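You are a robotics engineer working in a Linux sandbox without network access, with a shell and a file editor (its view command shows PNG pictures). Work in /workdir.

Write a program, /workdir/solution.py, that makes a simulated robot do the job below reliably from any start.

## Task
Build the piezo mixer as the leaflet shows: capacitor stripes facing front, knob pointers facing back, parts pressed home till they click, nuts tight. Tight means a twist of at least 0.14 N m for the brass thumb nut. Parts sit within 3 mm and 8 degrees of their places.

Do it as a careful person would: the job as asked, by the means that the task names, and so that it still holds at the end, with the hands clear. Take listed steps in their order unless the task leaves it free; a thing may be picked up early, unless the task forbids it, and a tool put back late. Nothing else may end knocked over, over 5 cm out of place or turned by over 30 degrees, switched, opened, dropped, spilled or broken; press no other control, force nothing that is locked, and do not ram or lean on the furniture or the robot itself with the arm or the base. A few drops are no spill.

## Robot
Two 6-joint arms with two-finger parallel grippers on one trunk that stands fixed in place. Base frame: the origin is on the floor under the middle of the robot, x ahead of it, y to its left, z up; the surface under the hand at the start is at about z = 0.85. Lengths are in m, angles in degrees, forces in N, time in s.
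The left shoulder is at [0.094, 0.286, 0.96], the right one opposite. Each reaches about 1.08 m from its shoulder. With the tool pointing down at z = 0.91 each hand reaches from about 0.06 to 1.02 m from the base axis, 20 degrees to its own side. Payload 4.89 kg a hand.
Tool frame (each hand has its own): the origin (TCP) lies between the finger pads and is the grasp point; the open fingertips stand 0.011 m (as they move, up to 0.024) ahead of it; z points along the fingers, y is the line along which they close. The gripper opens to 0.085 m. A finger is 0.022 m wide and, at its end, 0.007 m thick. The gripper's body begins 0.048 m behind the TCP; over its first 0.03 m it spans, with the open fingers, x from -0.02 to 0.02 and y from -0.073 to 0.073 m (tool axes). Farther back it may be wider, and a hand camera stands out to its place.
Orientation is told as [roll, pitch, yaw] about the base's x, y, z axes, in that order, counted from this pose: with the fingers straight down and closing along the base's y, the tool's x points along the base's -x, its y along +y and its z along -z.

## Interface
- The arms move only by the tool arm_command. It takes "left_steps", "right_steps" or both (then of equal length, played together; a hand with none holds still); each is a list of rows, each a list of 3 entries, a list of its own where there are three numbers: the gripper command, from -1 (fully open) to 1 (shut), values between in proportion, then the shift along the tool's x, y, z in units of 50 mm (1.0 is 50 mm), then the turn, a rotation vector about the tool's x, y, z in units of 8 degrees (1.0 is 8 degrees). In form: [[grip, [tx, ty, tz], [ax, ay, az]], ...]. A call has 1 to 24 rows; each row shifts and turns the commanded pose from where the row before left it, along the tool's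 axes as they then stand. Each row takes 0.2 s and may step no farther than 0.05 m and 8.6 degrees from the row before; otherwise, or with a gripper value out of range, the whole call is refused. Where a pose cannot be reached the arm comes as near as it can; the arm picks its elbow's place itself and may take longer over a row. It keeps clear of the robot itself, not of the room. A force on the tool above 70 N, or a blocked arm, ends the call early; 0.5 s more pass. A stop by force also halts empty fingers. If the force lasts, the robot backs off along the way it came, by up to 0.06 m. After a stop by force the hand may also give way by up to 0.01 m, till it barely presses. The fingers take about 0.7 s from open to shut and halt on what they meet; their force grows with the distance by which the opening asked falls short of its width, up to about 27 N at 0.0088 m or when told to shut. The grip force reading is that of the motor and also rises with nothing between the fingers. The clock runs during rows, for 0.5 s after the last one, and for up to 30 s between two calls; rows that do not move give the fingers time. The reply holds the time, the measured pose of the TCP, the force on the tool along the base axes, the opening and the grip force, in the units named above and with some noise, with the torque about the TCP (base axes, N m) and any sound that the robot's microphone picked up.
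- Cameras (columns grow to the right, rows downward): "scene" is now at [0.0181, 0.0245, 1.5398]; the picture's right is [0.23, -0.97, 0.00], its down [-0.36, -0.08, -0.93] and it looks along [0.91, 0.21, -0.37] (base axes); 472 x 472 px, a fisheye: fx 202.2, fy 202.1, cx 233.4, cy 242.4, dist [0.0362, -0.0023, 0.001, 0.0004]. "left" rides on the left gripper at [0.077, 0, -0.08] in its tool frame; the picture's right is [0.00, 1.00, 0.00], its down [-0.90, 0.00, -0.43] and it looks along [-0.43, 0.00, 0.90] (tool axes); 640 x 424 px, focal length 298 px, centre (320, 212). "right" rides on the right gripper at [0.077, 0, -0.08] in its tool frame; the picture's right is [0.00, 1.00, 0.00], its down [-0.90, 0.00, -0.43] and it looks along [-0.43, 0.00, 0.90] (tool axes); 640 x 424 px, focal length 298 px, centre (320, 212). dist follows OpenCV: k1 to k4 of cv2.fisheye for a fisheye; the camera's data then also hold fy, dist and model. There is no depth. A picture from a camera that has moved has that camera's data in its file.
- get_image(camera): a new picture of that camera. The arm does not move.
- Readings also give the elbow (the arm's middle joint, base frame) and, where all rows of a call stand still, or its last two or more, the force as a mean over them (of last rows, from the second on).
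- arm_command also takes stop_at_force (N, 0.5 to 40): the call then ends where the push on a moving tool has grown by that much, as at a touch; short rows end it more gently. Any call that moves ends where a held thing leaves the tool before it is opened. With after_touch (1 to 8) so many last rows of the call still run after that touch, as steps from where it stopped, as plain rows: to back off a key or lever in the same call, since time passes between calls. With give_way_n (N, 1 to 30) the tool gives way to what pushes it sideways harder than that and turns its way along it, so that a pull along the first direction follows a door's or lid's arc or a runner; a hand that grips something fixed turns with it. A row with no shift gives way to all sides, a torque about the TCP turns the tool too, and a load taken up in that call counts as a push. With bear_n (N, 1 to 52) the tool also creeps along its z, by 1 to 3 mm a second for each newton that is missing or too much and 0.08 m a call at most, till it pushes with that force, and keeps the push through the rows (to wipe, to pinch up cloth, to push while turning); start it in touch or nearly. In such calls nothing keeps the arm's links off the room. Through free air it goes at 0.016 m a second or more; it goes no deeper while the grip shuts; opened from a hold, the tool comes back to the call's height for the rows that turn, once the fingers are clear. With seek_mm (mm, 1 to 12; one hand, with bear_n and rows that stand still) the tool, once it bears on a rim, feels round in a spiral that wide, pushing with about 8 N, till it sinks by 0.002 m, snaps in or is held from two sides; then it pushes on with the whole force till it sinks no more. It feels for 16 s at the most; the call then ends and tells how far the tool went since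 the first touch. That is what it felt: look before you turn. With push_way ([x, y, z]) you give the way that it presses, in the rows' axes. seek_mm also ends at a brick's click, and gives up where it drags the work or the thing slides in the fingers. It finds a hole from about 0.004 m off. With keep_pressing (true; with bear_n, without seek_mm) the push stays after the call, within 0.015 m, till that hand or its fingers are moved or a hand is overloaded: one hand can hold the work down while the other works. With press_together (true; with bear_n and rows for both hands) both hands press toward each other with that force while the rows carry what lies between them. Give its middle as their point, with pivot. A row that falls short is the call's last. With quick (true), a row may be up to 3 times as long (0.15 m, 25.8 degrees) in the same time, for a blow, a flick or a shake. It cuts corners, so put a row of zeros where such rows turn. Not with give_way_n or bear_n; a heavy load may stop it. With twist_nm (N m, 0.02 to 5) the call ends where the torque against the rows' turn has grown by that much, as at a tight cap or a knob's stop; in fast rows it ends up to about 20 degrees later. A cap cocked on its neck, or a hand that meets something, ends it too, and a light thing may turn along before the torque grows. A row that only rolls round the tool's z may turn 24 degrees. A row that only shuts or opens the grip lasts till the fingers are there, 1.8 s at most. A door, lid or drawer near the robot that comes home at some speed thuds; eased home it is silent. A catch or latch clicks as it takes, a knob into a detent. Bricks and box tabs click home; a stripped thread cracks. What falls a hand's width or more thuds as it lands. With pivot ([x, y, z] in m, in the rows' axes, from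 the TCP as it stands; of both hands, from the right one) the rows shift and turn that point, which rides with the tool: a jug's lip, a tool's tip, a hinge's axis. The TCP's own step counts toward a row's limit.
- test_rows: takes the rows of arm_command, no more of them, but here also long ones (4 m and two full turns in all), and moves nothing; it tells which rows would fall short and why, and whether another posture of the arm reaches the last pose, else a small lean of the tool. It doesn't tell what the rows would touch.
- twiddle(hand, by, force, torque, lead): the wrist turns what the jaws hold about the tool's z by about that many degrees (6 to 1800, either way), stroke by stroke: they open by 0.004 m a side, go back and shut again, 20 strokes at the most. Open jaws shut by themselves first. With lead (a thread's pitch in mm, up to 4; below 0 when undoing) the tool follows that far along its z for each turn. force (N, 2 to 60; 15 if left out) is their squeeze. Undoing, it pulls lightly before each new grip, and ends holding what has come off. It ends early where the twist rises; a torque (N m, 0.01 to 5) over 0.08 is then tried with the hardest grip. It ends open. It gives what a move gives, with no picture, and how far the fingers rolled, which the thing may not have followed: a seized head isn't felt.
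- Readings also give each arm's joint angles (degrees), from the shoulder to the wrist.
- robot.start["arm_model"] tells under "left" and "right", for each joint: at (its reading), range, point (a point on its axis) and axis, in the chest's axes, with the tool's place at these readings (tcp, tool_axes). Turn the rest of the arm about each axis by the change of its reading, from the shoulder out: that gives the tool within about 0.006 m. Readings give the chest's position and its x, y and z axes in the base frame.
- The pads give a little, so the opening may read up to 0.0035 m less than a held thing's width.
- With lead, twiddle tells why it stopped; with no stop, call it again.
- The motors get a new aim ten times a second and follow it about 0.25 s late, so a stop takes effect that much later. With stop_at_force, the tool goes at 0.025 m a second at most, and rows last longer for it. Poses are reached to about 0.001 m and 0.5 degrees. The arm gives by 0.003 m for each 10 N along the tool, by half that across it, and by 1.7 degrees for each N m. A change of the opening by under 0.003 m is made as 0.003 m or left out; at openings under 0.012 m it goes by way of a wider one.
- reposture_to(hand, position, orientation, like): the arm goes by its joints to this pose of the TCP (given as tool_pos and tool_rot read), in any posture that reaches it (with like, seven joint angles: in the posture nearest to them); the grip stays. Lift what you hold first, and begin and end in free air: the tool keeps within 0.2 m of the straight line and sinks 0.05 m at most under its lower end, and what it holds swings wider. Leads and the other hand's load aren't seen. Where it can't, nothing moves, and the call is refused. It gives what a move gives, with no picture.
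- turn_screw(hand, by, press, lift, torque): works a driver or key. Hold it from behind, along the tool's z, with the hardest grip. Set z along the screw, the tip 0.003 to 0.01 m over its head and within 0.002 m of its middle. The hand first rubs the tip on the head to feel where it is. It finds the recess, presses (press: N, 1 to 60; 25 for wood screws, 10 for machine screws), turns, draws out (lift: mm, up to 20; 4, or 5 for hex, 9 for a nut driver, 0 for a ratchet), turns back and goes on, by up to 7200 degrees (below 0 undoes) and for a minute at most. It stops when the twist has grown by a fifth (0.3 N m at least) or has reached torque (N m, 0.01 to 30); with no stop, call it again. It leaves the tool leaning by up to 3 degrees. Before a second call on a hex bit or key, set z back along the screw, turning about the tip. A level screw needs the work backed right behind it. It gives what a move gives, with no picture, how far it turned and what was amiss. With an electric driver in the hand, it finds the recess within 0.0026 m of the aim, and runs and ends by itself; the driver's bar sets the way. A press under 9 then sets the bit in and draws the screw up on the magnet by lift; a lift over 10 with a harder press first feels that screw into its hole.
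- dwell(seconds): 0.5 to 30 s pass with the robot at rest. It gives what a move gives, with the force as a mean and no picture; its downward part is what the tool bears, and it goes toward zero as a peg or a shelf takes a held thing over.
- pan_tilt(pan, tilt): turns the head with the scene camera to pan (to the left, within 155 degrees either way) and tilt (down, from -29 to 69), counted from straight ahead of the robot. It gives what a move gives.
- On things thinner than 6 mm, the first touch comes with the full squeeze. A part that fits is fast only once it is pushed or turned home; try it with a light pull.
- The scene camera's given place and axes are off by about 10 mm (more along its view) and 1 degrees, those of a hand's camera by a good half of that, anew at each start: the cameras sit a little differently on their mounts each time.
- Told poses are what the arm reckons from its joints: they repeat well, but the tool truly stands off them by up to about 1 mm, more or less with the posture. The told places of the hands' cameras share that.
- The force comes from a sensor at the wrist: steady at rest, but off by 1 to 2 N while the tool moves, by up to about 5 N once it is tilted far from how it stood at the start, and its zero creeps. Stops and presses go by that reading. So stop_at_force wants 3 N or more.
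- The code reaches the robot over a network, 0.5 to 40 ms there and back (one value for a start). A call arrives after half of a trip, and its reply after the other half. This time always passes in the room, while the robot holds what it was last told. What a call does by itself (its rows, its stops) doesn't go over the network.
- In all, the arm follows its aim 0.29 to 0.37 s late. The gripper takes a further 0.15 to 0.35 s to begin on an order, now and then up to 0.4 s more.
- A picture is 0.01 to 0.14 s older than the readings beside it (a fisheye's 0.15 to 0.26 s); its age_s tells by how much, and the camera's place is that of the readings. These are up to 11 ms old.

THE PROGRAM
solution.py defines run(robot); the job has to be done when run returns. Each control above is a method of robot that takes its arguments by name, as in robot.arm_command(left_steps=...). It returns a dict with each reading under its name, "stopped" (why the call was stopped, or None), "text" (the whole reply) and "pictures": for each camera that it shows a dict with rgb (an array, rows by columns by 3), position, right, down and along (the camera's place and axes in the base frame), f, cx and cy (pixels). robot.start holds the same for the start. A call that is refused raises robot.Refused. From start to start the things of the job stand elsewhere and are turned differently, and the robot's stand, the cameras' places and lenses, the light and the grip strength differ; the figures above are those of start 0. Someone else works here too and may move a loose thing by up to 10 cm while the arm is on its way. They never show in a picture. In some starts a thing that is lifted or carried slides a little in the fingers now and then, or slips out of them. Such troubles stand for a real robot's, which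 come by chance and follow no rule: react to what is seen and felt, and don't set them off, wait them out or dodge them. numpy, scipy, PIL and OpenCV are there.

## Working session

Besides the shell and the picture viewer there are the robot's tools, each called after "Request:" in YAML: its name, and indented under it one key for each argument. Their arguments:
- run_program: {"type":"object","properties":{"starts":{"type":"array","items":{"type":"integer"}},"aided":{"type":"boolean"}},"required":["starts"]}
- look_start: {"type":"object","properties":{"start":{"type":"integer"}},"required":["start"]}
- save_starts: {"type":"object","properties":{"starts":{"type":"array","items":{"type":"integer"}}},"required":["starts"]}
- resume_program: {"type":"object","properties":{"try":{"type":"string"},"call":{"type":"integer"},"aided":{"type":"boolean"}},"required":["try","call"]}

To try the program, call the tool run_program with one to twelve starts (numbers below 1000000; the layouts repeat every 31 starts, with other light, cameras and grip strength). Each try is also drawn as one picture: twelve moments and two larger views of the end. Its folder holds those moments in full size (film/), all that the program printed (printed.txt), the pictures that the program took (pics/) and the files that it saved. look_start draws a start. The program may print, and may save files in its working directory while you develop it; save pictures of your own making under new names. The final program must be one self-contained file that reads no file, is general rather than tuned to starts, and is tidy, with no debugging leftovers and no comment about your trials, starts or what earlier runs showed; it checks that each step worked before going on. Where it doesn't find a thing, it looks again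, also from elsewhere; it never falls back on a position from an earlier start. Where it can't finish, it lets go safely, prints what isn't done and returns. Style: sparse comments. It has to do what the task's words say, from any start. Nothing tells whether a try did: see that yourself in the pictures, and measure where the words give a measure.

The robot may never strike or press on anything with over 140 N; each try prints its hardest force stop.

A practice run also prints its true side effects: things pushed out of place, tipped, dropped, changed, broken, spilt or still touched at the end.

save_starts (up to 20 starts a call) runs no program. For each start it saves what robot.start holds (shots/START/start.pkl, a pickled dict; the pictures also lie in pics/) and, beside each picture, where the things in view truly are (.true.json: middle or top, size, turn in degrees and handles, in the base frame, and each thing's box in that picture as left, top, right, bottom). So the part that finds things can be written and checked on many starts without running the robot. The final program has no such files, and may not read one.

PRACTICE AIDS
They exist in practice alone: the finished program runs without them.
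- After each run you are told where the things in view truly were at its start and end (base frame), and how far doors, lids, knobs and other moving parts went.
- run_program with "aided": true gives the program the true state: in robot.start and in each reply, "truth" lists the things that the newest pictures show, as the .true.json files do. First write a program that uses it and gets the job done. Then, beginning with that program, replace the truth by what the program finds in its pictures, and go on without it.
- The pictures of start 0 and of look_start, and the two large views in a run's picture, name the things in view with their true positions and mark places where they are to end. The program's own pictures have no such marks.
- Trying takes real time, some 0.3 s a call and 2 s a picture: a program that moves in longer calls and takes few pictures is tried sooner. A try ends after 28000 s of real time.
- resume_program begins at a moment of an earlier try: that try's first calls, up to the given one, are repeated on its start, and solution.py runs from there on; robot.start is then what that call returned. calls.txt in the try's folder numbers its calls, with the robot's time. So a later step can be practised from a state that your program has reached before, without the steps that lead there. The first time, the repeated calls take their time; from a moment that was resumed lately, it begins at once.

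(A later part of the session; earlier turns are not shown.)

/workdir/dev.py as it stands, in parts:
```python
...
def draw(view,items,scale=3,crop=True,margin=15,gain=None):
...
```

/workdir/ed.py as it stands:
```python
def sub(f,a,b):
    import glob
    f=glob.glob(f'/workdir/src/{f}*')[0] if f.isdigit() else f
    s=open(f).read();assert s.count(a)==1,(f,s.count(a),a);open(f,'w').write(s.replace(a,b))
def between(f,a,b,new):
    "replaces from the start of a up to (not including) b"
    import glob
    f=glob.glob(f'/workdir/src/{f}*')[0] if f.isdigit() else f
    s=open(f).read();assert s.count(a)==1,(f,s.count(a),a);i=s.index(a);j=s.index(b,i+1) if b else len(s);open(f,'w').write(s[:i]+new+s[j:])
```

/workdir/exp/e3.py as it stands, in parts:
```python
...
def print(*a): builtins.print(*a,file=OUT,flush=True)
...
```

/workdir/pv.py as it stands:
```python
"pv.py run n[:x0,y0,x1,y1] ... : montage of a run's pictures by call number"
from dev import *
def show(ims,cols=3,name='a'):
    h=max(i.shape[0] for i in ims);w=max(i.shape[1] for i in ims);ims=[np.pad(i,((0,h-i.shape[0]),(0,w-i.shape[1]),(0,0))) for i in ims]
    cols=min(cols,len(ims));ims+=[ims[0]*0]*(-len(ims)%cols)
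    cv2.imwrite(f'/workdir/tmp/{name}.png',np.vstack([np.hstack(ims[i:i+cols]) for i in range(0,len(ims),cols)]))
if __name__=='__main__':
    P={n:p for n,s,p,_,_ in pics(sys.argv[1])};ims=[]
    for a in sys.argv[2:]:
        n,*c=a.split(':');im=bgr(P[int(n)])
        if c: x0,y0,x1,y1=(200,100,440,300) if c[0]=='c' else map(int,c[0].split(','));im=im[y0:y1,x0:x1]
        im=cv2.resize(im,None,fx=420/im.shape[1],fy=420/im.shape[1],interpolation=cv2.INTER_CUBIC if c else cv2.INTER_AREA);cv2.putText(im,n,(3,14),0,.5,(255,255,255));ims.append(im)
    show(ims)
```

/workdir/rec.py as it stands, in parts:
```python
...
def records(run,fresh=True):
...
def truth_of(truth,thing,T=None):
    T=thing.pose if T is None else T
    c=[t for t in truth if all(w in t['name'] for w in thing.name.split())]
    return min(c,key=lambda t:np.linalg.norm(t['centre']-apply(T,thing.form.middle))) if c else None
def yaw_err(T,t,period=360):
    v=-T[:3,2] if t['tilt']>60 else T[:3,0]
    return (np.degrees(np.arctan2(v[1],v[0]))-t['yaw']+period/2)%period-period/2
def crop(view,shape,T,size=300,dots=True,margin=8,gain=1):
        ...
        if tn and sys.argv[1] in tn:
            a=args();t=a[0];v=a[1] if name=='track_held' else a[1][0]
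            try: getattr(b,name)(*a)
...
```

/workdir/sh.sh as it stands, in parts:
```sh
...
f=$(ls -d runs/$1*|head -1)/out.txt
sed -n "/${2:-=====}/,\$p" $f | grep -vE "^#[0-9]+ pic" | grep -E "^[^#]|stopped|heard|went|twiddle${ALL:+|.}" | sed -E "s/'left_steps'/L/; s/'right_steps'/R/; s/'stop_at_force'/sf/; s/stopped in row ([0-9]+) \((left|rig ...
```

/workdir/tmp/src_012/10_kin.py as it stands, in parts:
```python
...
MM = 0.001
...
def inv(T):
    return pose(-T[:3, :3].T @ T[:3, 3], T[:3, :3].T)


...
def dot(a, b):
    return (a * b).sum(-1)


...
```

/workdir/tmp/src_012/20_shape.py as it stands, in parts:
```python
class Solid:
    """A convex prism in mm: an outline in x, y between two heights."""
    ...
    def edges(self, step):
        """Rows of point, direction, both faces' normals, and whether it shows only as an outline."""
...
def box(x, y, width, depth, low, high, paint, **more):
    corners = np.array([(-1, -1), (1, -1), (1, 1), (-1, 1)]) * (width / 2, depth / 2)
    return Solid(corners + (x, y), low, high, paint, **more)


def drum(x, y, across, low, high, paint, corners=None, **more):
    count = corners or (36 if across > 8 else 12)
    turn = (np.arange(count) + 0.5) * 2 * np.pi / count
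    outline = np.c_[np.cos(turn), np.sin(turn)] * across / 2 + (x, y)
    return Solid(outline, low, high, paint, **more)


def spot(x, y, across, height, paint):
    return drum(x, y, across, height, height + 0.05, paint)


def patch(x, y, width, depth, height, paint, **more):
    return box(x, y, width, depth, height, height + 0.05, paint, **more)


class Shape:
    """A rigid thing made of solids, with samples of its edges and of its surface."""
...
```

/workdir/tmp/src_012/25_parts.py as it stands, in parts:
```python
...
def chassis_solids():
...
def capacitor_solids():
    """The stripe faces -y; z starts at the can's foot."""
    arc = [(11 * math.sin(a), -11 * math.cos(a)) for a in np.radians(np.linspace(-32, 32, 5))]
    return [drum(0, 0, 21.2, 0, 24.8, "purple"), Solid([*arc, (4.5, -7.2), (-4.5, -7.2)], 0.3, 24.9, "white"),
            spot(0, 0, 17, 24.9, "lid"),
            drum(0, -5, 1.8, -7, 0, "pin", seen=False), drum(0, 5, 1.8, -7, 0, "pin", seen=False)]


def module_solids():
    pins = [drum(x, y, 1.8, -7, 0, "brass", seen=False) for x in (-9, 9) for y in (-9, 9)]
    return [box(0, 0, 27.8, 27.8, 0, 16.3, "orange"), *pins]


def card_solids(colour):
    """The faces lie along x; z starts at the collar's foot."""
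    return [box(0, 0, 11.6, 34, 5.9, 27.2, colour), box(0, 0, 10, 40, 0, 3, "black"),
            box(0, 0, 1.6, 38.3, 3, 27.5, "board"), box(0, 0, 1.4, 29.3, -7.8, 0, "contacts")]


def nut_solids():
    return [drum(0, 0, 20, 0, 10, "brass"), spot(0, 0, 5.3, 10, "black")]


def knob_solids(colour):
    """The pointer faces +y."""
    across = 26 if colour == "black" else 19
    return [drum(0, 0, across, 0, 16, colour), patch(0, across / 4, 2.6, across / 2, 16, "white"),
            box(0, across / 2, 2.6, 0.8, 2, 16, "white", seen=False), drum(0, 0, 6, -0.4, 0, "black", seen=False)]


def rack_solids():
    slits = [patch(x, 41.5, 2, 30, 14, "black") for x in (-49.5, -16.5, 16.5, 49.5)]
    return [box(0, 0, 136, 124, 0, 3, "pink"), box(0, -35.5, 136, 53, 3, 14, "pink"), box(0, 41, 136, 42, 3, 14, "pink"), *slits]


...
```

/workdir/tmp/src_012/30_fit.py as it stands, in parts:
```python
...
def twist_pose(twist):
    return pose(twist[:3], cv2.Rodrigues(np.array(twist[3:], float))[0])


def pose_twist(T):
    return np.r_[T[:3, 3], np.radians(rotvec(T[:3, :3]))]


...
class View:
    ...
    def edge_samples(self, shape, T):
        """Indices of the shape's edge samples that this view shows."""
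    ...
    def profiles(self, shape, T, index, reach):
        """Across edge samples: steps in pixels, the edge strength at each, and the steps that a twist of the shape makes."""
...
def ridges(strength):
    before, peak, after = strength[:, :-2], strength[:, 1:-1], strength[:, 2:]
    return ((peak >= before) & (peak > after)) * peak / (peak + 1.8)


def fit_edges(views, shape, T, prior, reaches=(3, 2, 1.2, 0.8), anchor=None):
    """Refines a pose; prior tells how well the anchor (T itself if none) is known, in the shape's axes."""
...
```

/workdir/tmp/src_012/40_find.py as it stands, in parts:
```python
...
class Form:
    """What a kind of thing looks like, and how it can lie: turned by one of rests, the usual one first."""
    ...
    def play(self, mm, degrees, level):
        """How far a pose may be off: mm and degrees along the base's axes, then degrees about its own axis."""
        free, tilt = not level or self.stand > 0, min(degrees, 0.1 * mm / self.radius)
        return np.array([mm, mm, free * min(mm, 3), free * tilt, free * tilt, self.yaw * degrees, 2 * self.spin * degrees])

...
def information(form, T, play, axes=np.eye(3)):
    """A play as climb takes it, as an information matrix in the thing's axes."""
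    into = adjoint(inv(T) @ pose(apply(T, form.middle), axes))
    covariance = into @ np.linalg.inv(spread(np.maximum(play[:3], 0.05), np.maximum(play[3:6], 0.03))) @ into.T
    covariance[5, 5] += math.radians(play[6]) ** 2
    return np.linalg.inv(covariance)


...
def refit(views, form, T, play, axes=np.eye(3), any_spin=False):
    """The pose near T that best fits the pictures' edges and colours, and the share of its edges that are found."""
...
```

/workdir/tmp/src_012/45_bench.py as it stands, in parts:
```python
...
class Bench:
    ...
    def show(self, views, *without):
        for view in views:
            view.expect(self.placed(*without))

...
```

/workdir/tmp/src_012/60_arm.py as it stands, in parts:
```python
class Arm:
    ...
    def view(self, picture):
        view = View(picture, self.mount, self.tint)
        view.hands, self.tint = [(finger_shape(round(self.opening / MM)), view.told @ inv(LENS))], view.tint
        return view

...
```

View /workdir/tmp/a.png

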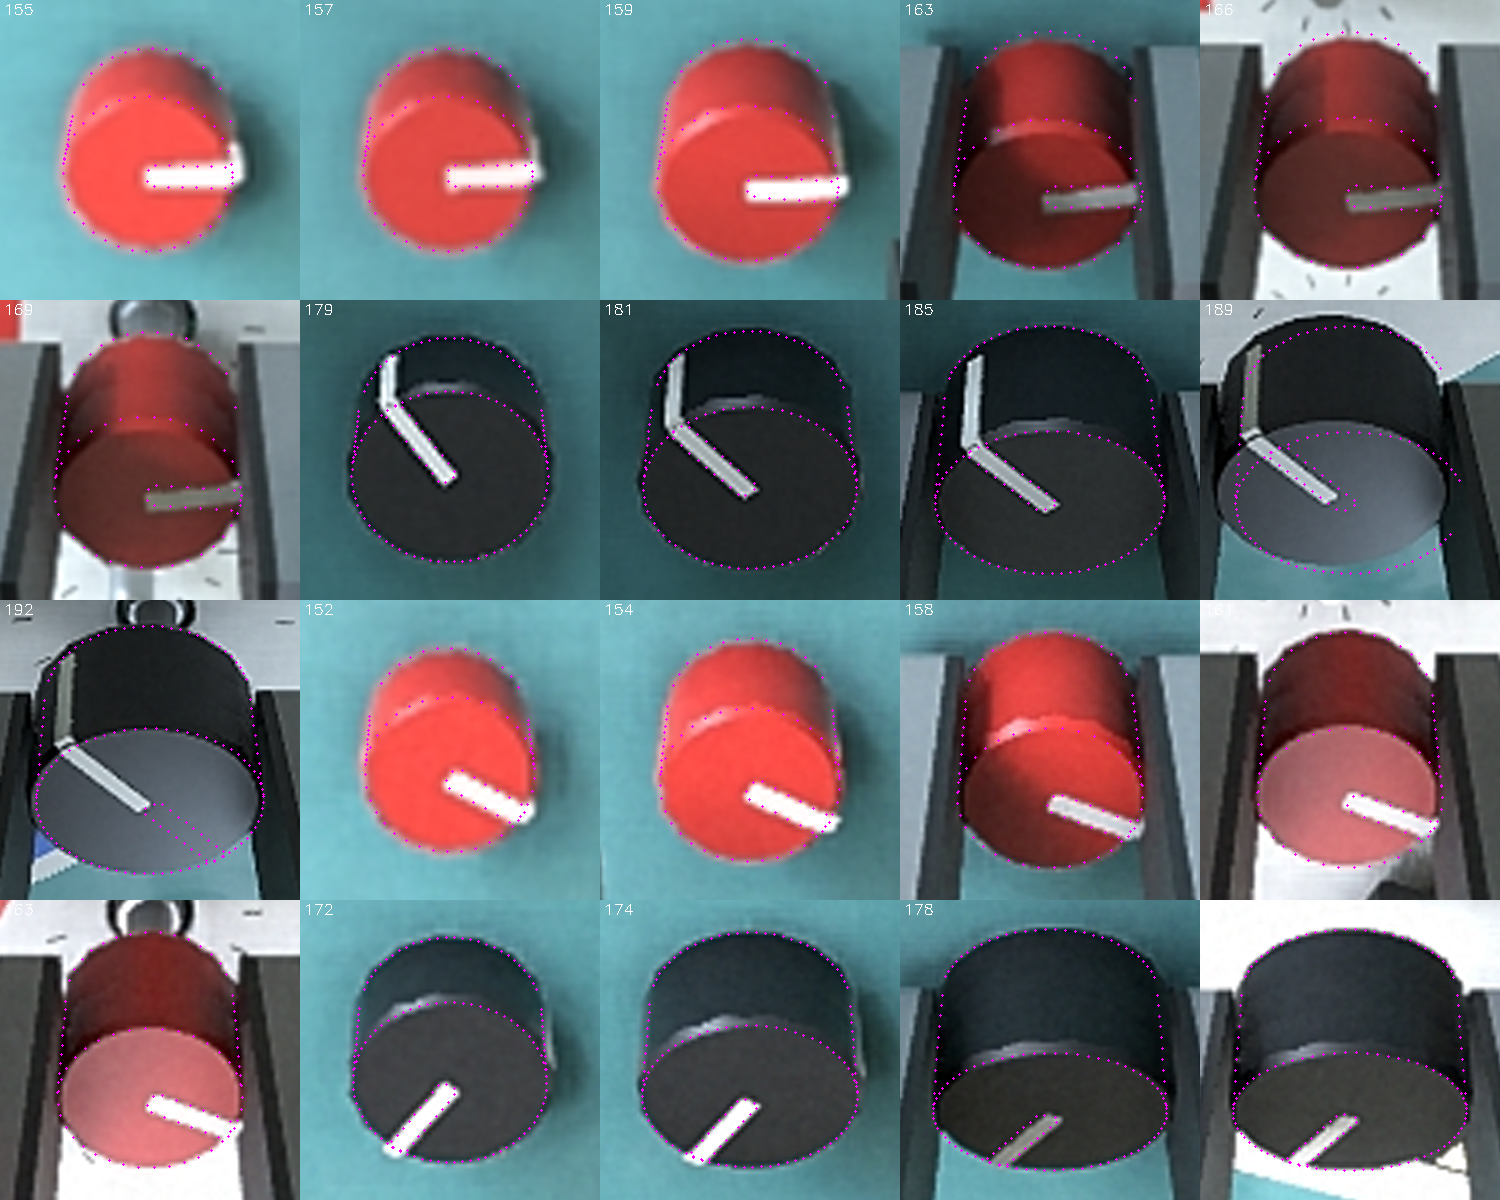

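```bash
cd /workdir && cat > fitpar.py <<'EOF'
"joint fit of model dimensions and poses over recorded close-ups"
from rec import *
from scipy.spatial import cKDTree
def observations(word,runs,methods=('track','track_held')):
    O=[]
    for run in runs:
        for n,name,b,args,truth,tn in records(run):
            if tn and word in tn and name in methods:
                a=args();t=a[0];v=a[1] if name=='track_held' else a[1][0]
                b.show([v],t);O.append(dict(v=v,T=t.pose,held=name=='track_held',truth=truth_of(truth,t),level=t.level,run=run))
    return O
def match(view,shape,T,index,reach):
    steps,strength,slopes=view.profiles(shape,T,index,2*reach)
    merit=ridges(strength)*np.exp(-0.5*(steps/reach)**2);best=merit.argmax(1)
    b,p,a=(strength[np.arange(len(best)),best+k] for k in range(3))
    off=steps[best]+0.25*np.clip((b-a)/(b-2*p+a-1e-6),-1,1)
    w=(merit.max(1)>0)*p**2/(p**2+1)
    return off,w/(1+(off/(0.6*reach))**2)**2,slopes
def fitpar(O,make,par,paint,spin=0,yaw=1,sig=0.5,step=1.0,fixed=()):
    names=[k for k in par if k not in fixed];p0=dict(par);par=dict(par)
    for it,reach in enumerate((2,2,1.5,1.5,1.2,1,1,.8,.8)):
        if it in (0,3):
            form=Form(make(**par),paint,3,spin=spin,yaw=yaw)
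            for o in O:
                o.setdefault('T0',o['T'])
                o['play']=np.array([2,2,1.5,.7,.7,3*yaw,6*spin]) if o['held'] else form.play(3,4,o['level'])
                o['T'],o['f']=refit([o['v']],form,o['T0'],o['play'])
                o['prior']=information(form,o['T0'],o['play'])
        sh=Shape(make(**par),step,20);D=[]
        for k in names:
            s2=Shape(make(**{**par,k:par[k]+.02}),step,20)
            key=lambda e:np.c_[e[:,:3]/MM,e[:,3:12]*3]
            j=cKDTree(key(s2.edges)).query(key(sh.edges))[1];d=(s2.edges[j,:3]-sh.edges[:,:3])/.02
            d-=sh.edges[:,3:6]*dot(d,sh.edges[:,3:6])[:,None];d[np.linalg.norm(d,axis=1)>3*MM]=0;D.append(d)
        D=np.stack(D,2);H=np.eye(len(names))/sig**2;g=-H@np.array([par[k]-p0[k] for k in names]);keep=[]
        for o in O:
            idx=o['v'].edge_samples(sh,o['T'])
            if len(idx)<20: continue
            off,w,J=match(o['v'],sh,o['T'],idx,reach);K=np.einsum('ni,nik->nk',J[:,:3],D[idx])
            A=J.T*w@J+o['prior'];B=J.T*w@K;a=J.T@(w*off)-o['prior']@pose_twist(inv(o['T0'])@o['T'])
            H+=K.T*w@K-B.T@np.linalg.solve(A,B);g+=K.T@(w*off)-B.T@np.linalg.solve(A,a);keep.append((o,A,B,a))
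        d=np.linalg.solve(H,g)
        for o,A,B,a in keep: o['T']=o['T']@twist_pose(np.linalg.solve(A,a-B@d))
        for k,x in zip(names,d): par[k]+=x
    print({k:(round(par[k],2),round(s,2)) for k,s in zip(names,np.sqrt(np.diag(np.linalg.inv(H))))})
    form=Form(make(**par),paint,3,spin=spin,yaw=yaw)
    for o in O: o['T'],o['f']=fit_edges([o['v']],form.shape,o['T'],o['prior'],(1.5,.8),o['T0'])
    print('found',np.array([o['f'] for o in O]))
    return par,form
EOF
cat > tmp/k1.py <<'EOF'
from fitpar import *
def mk(colour):
    def make(D,d,h,H,w,r0,r1,out,low,top):
        return [drum(0,0,D,0,h,colour),drum(0,0,d,8,H,colour),patch(0,(r0+r1)/2,w,r1-r0,top,'white'),box(0,D/2+out-1,w,2,low,top-.1,'white')]
    return make
runs=['012_start5','012_start4'];ims=[]
for c,D in (('red',19),('black',27)):
    O=observations(c+' knob',runs)
    O=[o for o in O if not (o['v'].n==155)]
    par,form=fitpar(O,mk(c),dict(D=D,d=D-1.5,h=15,H=16,w=2,r0=0,r1=D/2,out=.5,low=2,top=16.3),c,spin=1)
    print('yaw',np.array([yaw_err(o['T'],o['truth']) for o in O]),O[0]['truth']['size'])
    ims+=[crop(o['v'],form.shape,o['T']) for o in O]
show(ims[:20],5)
EOF
export OMP_NUM_THREADS=1 PYTHONPATH=/workdir:$PYTHONPATH && time python tmp/k1.py
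```

```text
Traceback (most recent call last):
  File "/workdir/tmp/k1.py", line 10, in <module>
    par,form=fitpar(O,mk(c),dict(D=D,d=D-1.5,h=15,H=16,w=2,r0=0,r1=D/2,out=.5,low=2,top=16.3),c,spin=1)
             ~~~~~~^^^^^^^^^^^^^^^^^^^^^^^^^^^^^^^^^^^^^^^^^^^^^^^^^^^^^^^^^^^^^^^^^^^^^^^^^^^^^^^^^^^^
  File "/workdir/fitpar.py", line 23, in fitpar
    form=Form(make(**par),paint,3,spin=spin,yaw=yaw)
  File "/workdir/src/40_find.py", line 19, in __init__
    self.details = Shape([s for s in solids if not s.seen], 99, 1) if spin else None
                   ~~~~~^^^^^^^^^^^^^^^^^^^^^^^^^^^^^^^^^^^^^^^^^^
  File "/workdir/src/20_shape.py", line 115, in __init__
    edges = np.concatenate([s.edges(edge_step * MM) for s in [s for s in solids if s.seen] or solids])
ValueError: need at least one array to concatenate

real	0m3.231s
user	0m3.068s
sys	0m0.168s
```

View /workdir/tmp/a.png

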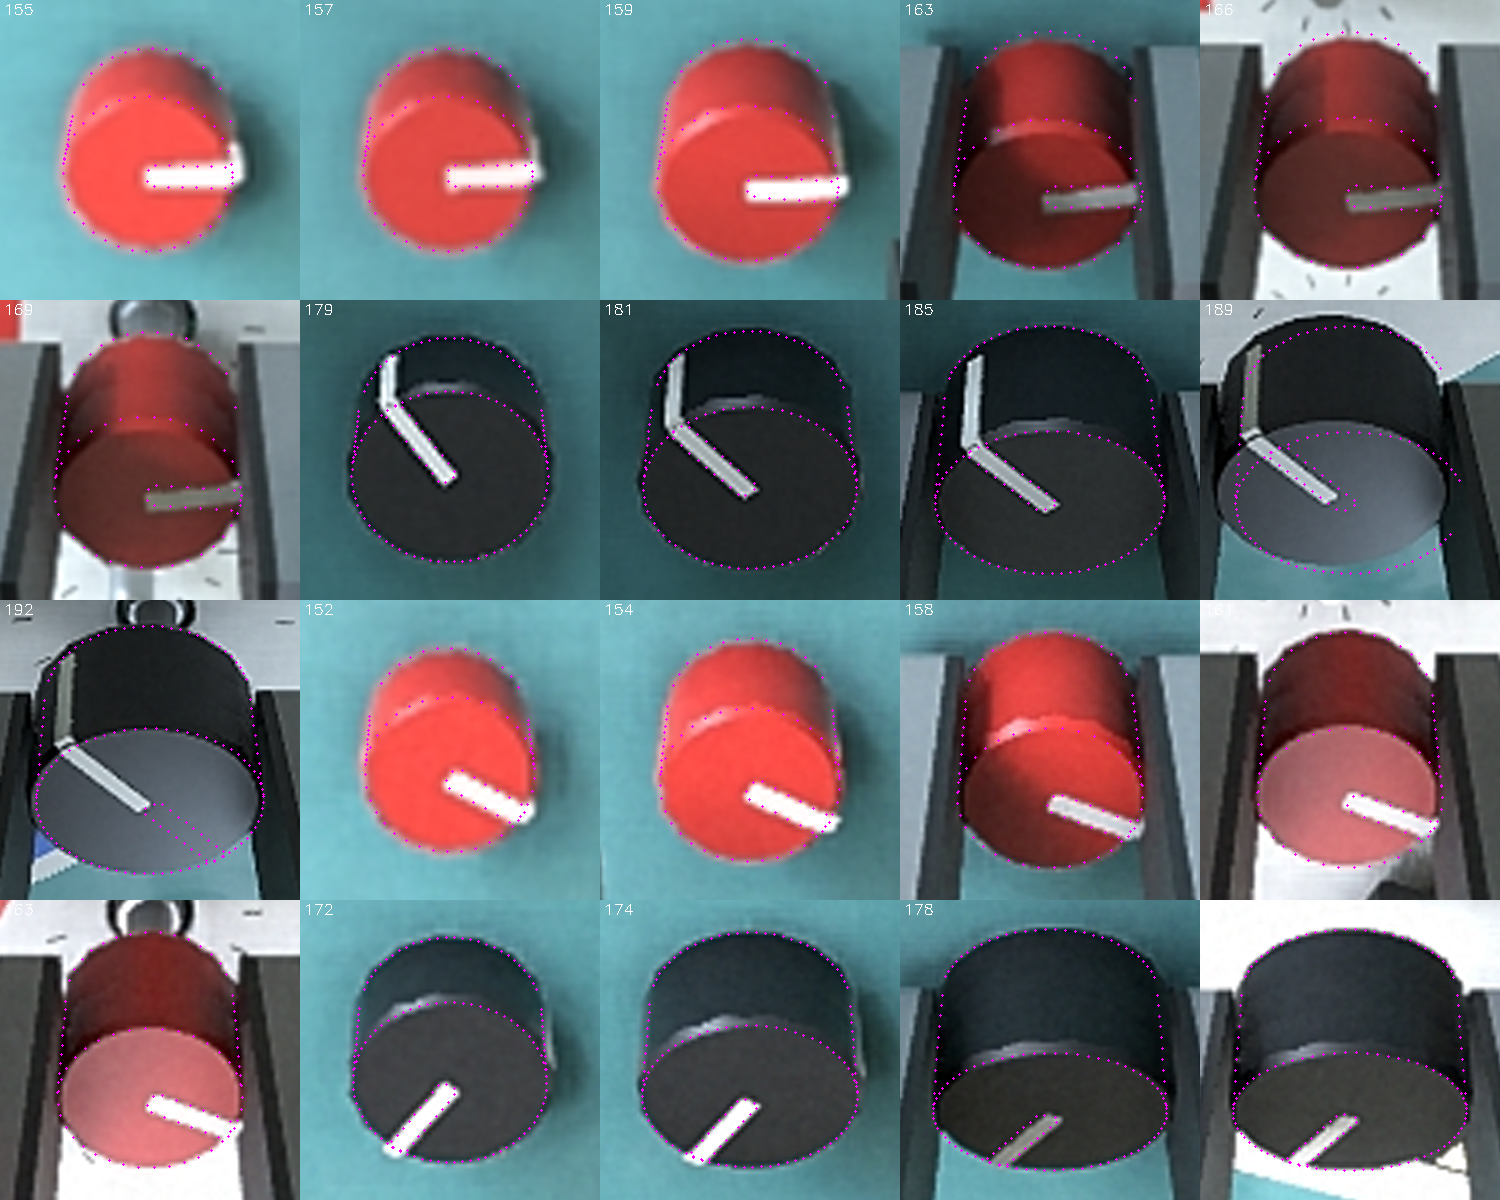

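```bash
cd /workdir && sed -i "s/top-.1,'white')\]/top-.1,'white'),drum(0,0,6,-.01,1,'black',seen=False)]/" tmp/k1.py && export OMP_NUM_THREADS=1 PYTHONPATH=/workdir:$PYTHONPATH && time python tmp/k1.py 2>&1 | sed 's/np.float64//g'
```

```text
{'D': ((19.36), (0.07)), 'd': ((17.98), (0.07)), 'h': ((14.49), (0.12)), 'H': ((15.5), (0.11)), 'w': ((2.54), (0.09)), 'r0': ((-0.26), (0.1)), 'r1': ((9.94), (0.15)), 'out': ((0.38), (0.1)), 'low': ((1.96), (0.46)), 'top': ((15.64), (0.14))}
found [0.77 0.77 0.77 0.7  0.73 0.79 0.81 0.85 0.71 0.73]
yaw [-1.65 -0.93 -2.42 -2.07 -6.86  0.62 -0.42 -1.3   0.8   1.  ] [0.02, 0.019, 0.016]
{'D': ((27.42), (0.06)), 'd': ((25.99), (0.07)), 'h': ((14.59), (0.08)), 'H': ((15.57), (0.07)), 'w': ((2.49), (0.06)), 'r0': ((-0.17), (0.15)), 'r1': ((13.3), (0.19)), 'out': ((0.36), (0.1)), 'low': ((2.13), (0.27)), 'top': ((15.76), (0.09))}
found [0.85 0.83 0.81 0.83 0.84 0.8  0.8  0.84 0.8  0.83]
yaw [ 0.61  0.58 -0.09  0.51 -0.14  1.25  0.27  0.22  0.37  0.32] [0.028, 0.027, 0.016]
real	0m11.857s
user	0m11.550s
sys	0m0.317s
```

View /workdir/tmp/a.png

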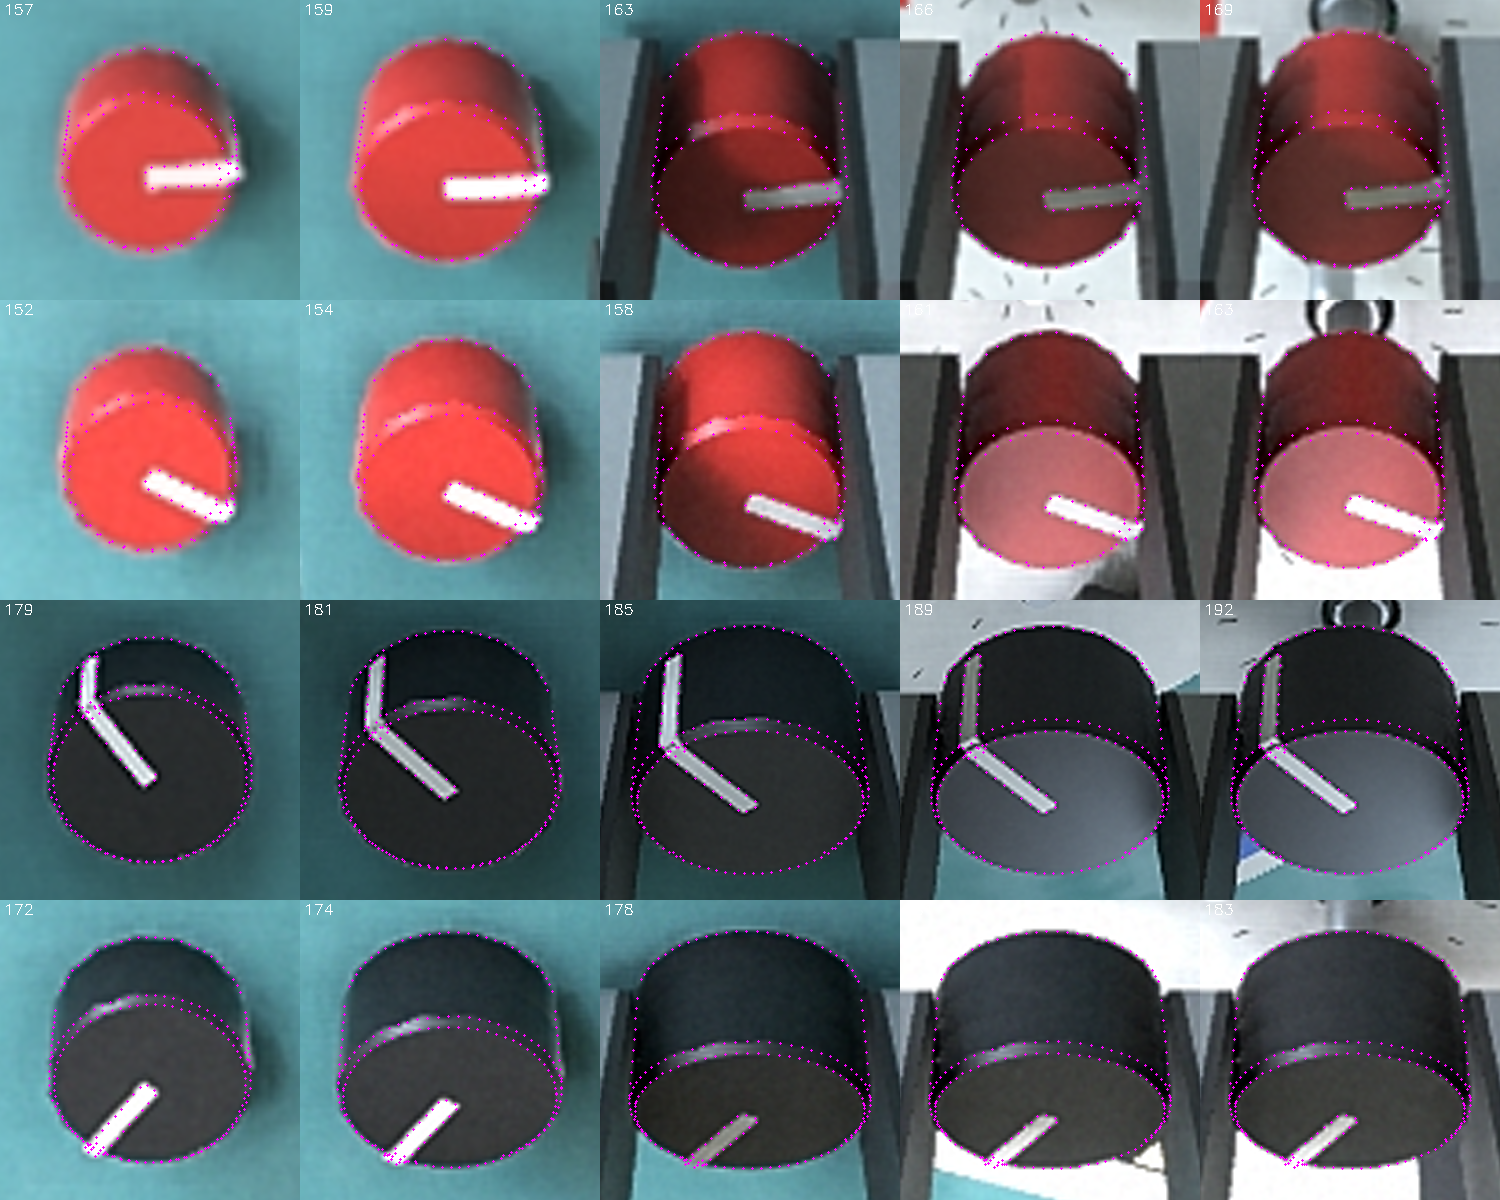

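```bash
cd /workdir && export OMP_NUM_THREADS=1 PYTHONPATH=/workdir:$PYTHONPATH && python - <<'EOF'
from ed import *
between('25','def knob_solids','def rack_solids','''def knob_solids(colour):
    """The pointer faces +y."""
    across = 27.4 if colour == "black" else 19.4
    return [drum(0, 0, across, 0, 14.5, colour), drum(0, 0, across - 1.4, 12, 15.55, colour),
            patch(0, across / 4 - 0.1, 2.5, across / 2 + 0.2, 15.7, "white"), box(0, across / 2 - 0.6, 2.5, 2, 2, 15.6, "white"),
            drum(0, 0, 6, -0.05, 1, "black", seen=False)]


''')
EOF
cat ed.py; sed -n '/def knob_solids/,/def finger_reach/p' src/25_parts.py; python - <<'EOF'
from rec import *
ims=[]
for run in ['012_start8','012_start6']:
  for n,name,b,args,truth,tn in records(run):
    if tn and 'card' in tn:
        a=args();t=a[0];v=a[1] if name=='track_held' else a[1][0]
        try: getattr(b,name)(*a)
        except Trouble as e: print(n,e)
        if t.pose is not None: ims.append(crop(v,t.form.shape,t.pose,370))
print(len(ims))
show([ims[i] for i in (1,2,5,6,8,10,12,13,19,20,24,28)],4)
EOF
```

```text
def sub(f,a,b):
    import glob
    f=glob.glob(f'/workdir/src/{f}*')[0] if f.isdigit() else f
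    s=open(f).read();assert s.count(a)==1,(f,s.count(a),a);open(f,'w').write(s.replace(a,b))
def between(f,a,b,new):
    "replaces from the start of a up to (not including) b"
    import glob
    f=glob.glob(f'/workdir/src/{f}*')[0] if f.isdigit() else f
    s=open(f).read();assert s.count(a)==1,(f,s.count(a),a);i=s.index(a);j=s.index(b,i+1) if b else len(s);open(f,'w').write(s[:i]+new+s[j:])
def knob_solids(colour):
    """The pointer faces +y."""
    across = 27.4 if colour == "black" else 19.4
    return [drum(0, 0, across, 0, 14.5, colour), drum(0, 0, across - 1.4, 12, 15.55, colour),
            patch(0, across / 4 - 0.1, 2.5, across / 2 + 0.2, 15.7, "white"), box(0, across / 2 - 0.6, 2.5, 2, 2, 15.6, "white"),
            drum(0, 0, 6, -0.05, 1, "black", seen=False)]


def rack_solids():
    slits = [patch(x, 41.5, 2, 30, 14, "black") for x in (-49.5, -16.5, 16.5, 49.5)]
    return [box(0, 0, 136, 124, 0, 3, "pink"), box(0, -35.5, 136, 53, 3, 14, "pink"), box(0, 41, 136, 42, 3, 14, "pink"), *slits]


def finger_reach(opening):
46
```

View /workdir/tmp/a.png

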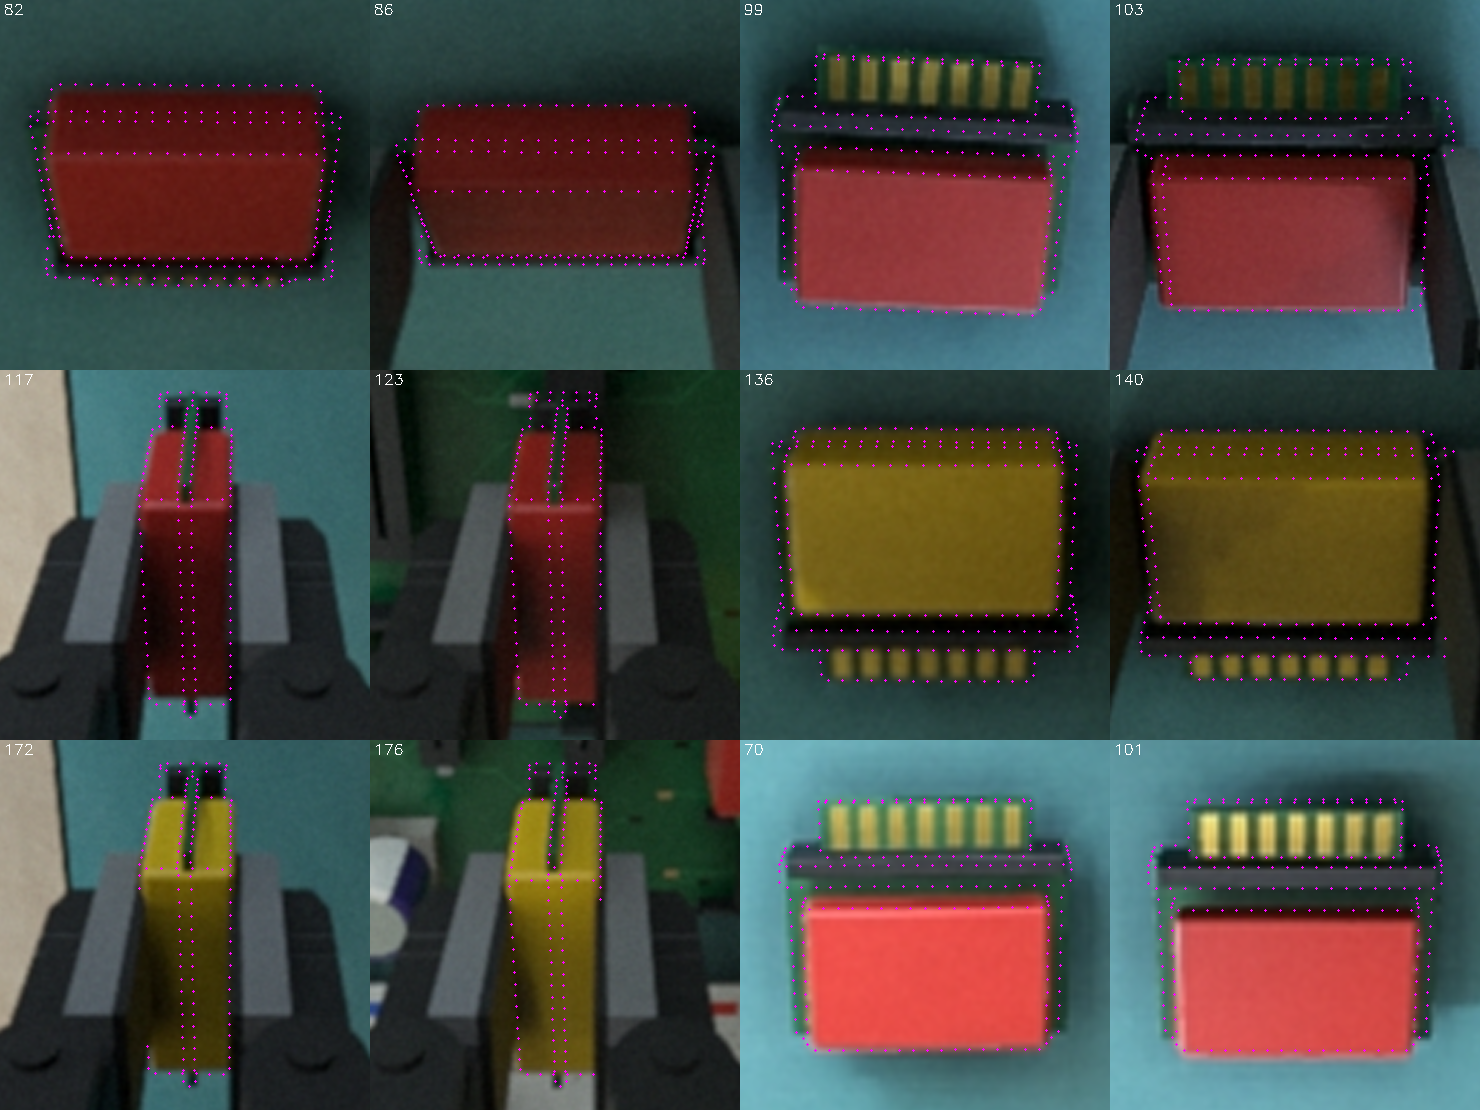

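```bash
cd /workdir && cat > tmp/k2.py <<'EOF'
from fitpar import *
ims=[]
def card(t,w,lo,hi,ct,cw,c0,c1,bw,bh,fw,f0):
    return [box(0,0,t,w,lo,hi,'red'),box(0,0,ct,cw,c0,c1,'black'),box(0,0,1.6,bw,1.5,bh,'board'),box(0,0,1.6,fw,f0,1,'contacts')]
O=observations('red card',['012_start8','012_start6'])
par,form=fitpar(O,card,dict(t=11.6,w=34,lo=5.9,hi=27.2,ct=9,cw=39,c0=0,c1=3,bw=38.3,bh=26,fw=30,f0=-7.8),'red')
ims+=[crop(o['v'],form.shape,o['T']) for o in O[1::5]][:5]
def nut(D,H,d):
    return [drum(0,0,D,0,H,'brass'),spot(0,0,d,H,'black')]
O=observations('nut',['012_start4','012_start5'])
par,form=fitpar(O,nut,dict(D=20,H=10,d=5.3),'brass',yaw=0)
ims+=[crop(o['v'],form.shape,o['T']) for o in O[1::4]][:5]
def mod(w,lo,hi):
    return [box(0,0,w,w,lo,hi,'orange')]+module_solids()[1:]
O=[o for o in observations('module',['012_start8','012_start6']) if o['T'][2,2]>0]
par,form=fitpar(O,mod,dict(w=27.8,lo=0,hi=16.3),'orange')
ims+=[crop(o['v'],form.shape,o['T']) for o in O[0::2]][:5]
def cap(D,lo,hi,d,R,a,st):
    arc = [(R * math.sin(x), -R * math.cos(x)) for x in np.radians(np.linspace(-a*10, a*10, 5))]
    return [drum(0, 0, D, lo, hi, "purple"), Solid([*arc, (4.5, -7.2), (-4.5, -7.2)], 0.3, st, "white"),spot(0, 0, d, st, "lid")]+capacitor_solids()[3:]
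O=observations('capacitor',['012_start8','012_start6'])
par,form=fitpar(O,cap,dict(D=21.2,lo=0,hi=24.8,d=17,R=11,a=3.2,st=24.9),'purple',spin=1)
print('yaw',np.array([yaw_err(o['T'],o['truth']) for o in O]))
ims+=[crop(o['v'],form.shape,o['T']) for o in O[0::2]][:5]
show(ims,5)
EOF
export OMP_NUM_THREADS=1 PYTHONPATH=/workdir:$PYTHONPATH && time python tmp/k2.py 2>&1 | sed 's/np.float64//g; s/[()]//g'
```

```text
{'t': 11.54, 0.05, 'w': 33.99, 0.05, 'lo': 6.01, 0.18, 'hi': 27.15, 0.18, 'ct': 8.51, 0.08, 'cw': 38.58, 0.08, 'c0': -0.72, 0.17, 'c1': 2.16, 0.17, 'bw': 39.14, 0.07, 'bh': 26.78, 0.19, 'fw': 29.38, 0.1, 'f0': -7.79, 0.18}
found [0.7  0.67 0.66 0.66 0.77 0.74 0.76 0.79 0.6  0.57 0.62 0.7  0.68 0.7  0.73 0.71 0.57 0.82 0.81 0.79 0.8  0.72 0.69 0.68]
{'D': 20.0, 0.05, 'H': 9.97, 0.07, 'd': 5.55, 0.08}
found [0.92 0.86 0.86 0.89 0.88 0.89 0.86 0.86 0.94 0.94 0.87 0.86 0.86 0.87 0.85 0.9  0.86 0.85 0.88 0.85]
{'w': 27.76, 0.08, 'lo': 0.29, 0.34, 'hi': 15.96, 0.3}
found [0.88 0.89 0.79 0.7  0.67 0.9  0.89 0.75 0.72 0.73]
{'D': 21.16, 0.06, 'lo': 0.08, 0.27, 'hi': 23.99, 0.19, 'd': 17.25, 0.06, 'R': 11.06, 0.12, 'a': 3.18, 0.04, 'st': 24.87, 0.19}
found [0.79 0.78 0.72 0.69 0.7  0.82 0.8  0.79 0.82 0.82]
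yaw [ 1.3   0.57 -0.31 -0.63 -1.01  0.23 -0.16 -0.87 -1.18 -1.31]
real	0m19.260s
user	0m18.726s
sys	0m0.564s
```

View /workdir/tmp/a.png

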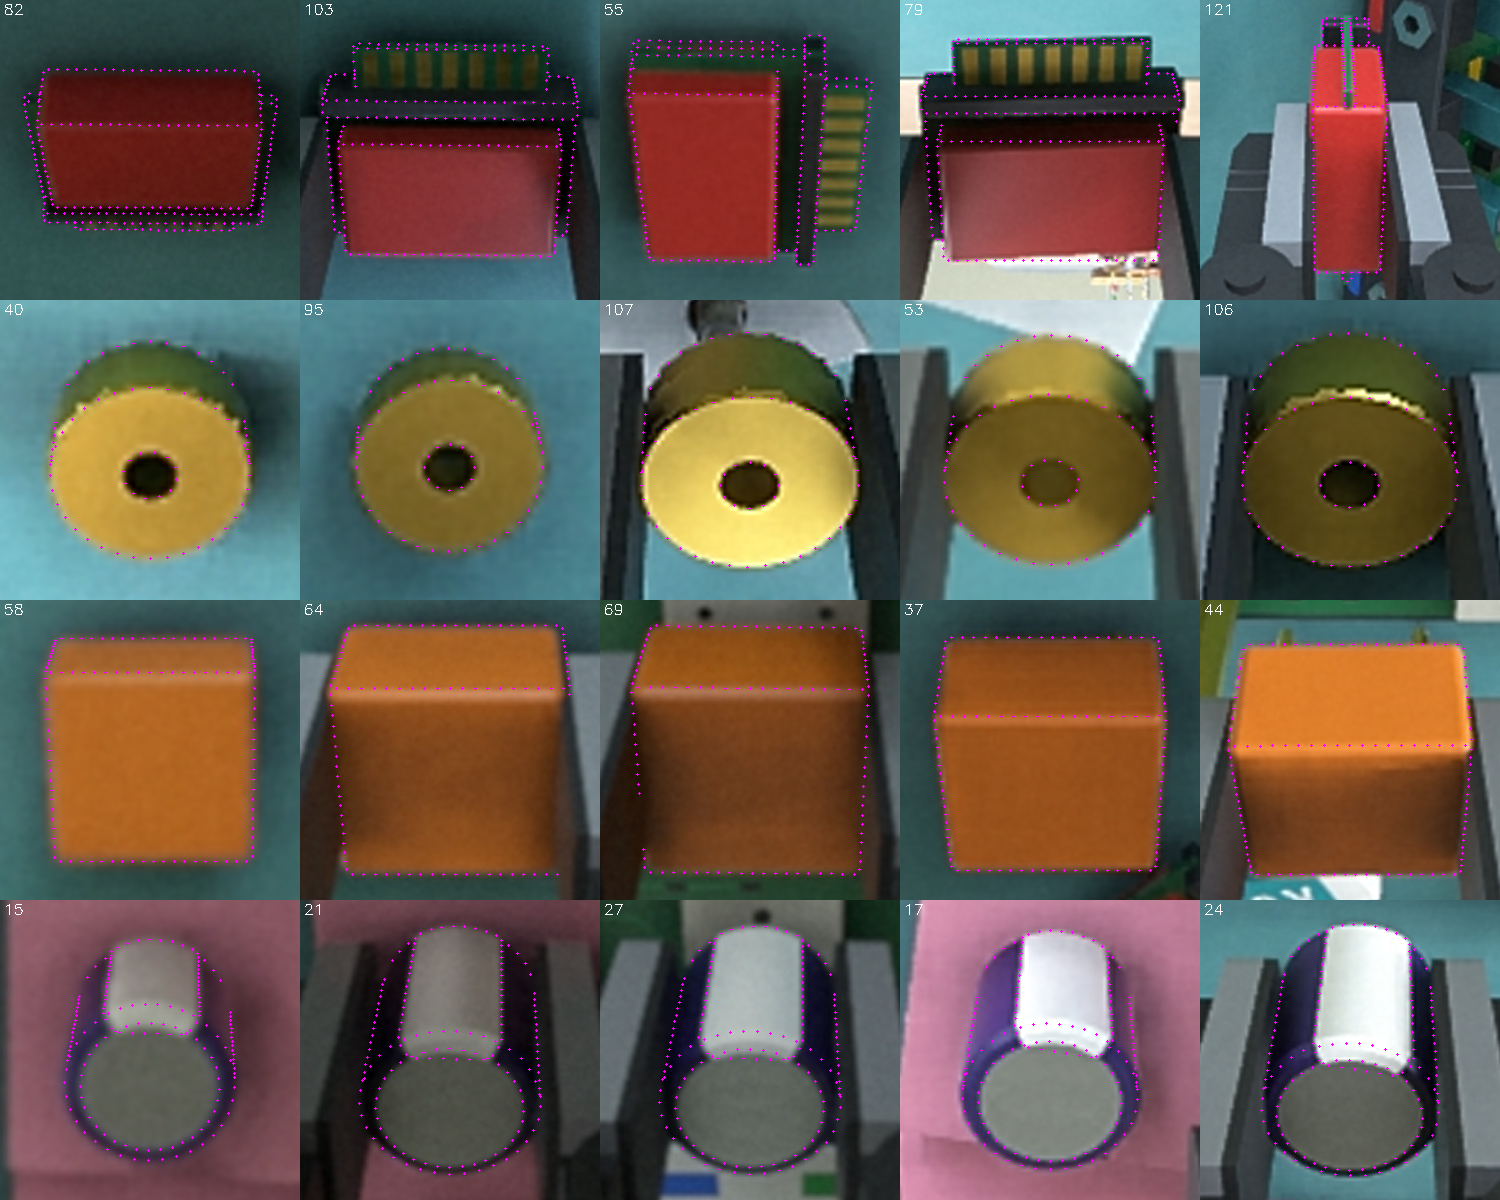

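```bash
cd /workdir && export OMP_NUM_THREADS=1 PYTHONPATH=/workdir:$PYTHONPATH && python - <<'EOF'
from ed import *
sub('25','''[box(0, 0, 11.6, 34, 5.9, 27.2, colour), box(0, 0, 10, 40, 0, 3, "black"),
            box(0, 0, 1.6, 38.3, 3, 27.5, "board"), box(0, 0, 1.4, 29.3, -7.8, 0, "contacts")]''','''[box(0, 0, 11.55, 34, 6.7, 27.85, colour), box(0, 0, 8.5, 38.6, 0, 2.9, "black"),
            box(0, 0, 1.6, 39, 2.2, 26.8, "board"), box(0, 0, 1.6, 29.4, -7.1, 1, "contacts")]''')
sub('25','spot(0, 0, 5.3, 10, "black")','spot(0, 0, 5.5, 10, "black")')
sub('25','box(0, 0, 27.8, 27.8, 0, 16.3, "orange")','box(0, 0, 27.8, 27.8, 0.2, 16.1, "orange")')
sub('25','drum(0, 0, 21.2, 0, 24.8, "purple")','drum(0, 0, 21.2, 0, 24, "purple")')
sub('25','spot(0, 0, 17, 24.9, "lid")','spot(0, 0, 17.2, 24.9, "lid")')
EOF
cat > tmp/k3.py <<'EOF'
from fitpar import *
O=[o for o in observations('chassis',['012_start8','012_start6','011_start6','010_start0','010_start1','010_start8'][:3])]
print(len(O))
sh=Shape(chassis_solids(),1.5,20);ims=[]
for o in O[1:12:5]:
    T,f=refit([o['v']],Form(chassis_solids(),'board',9),o['T'],np.array([3,3,0,0,0,1.5,0]));print(f)
    ims.append(draw(o['v'],[(sh,T)],2,crop=False,gain=1.5)[:600,140:1140])
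show(ims[:2],1)
EOF
python tmp/k3.py
```

```text
77
0.4612185250337967
0.509994390022162
0.4825261004401519
```

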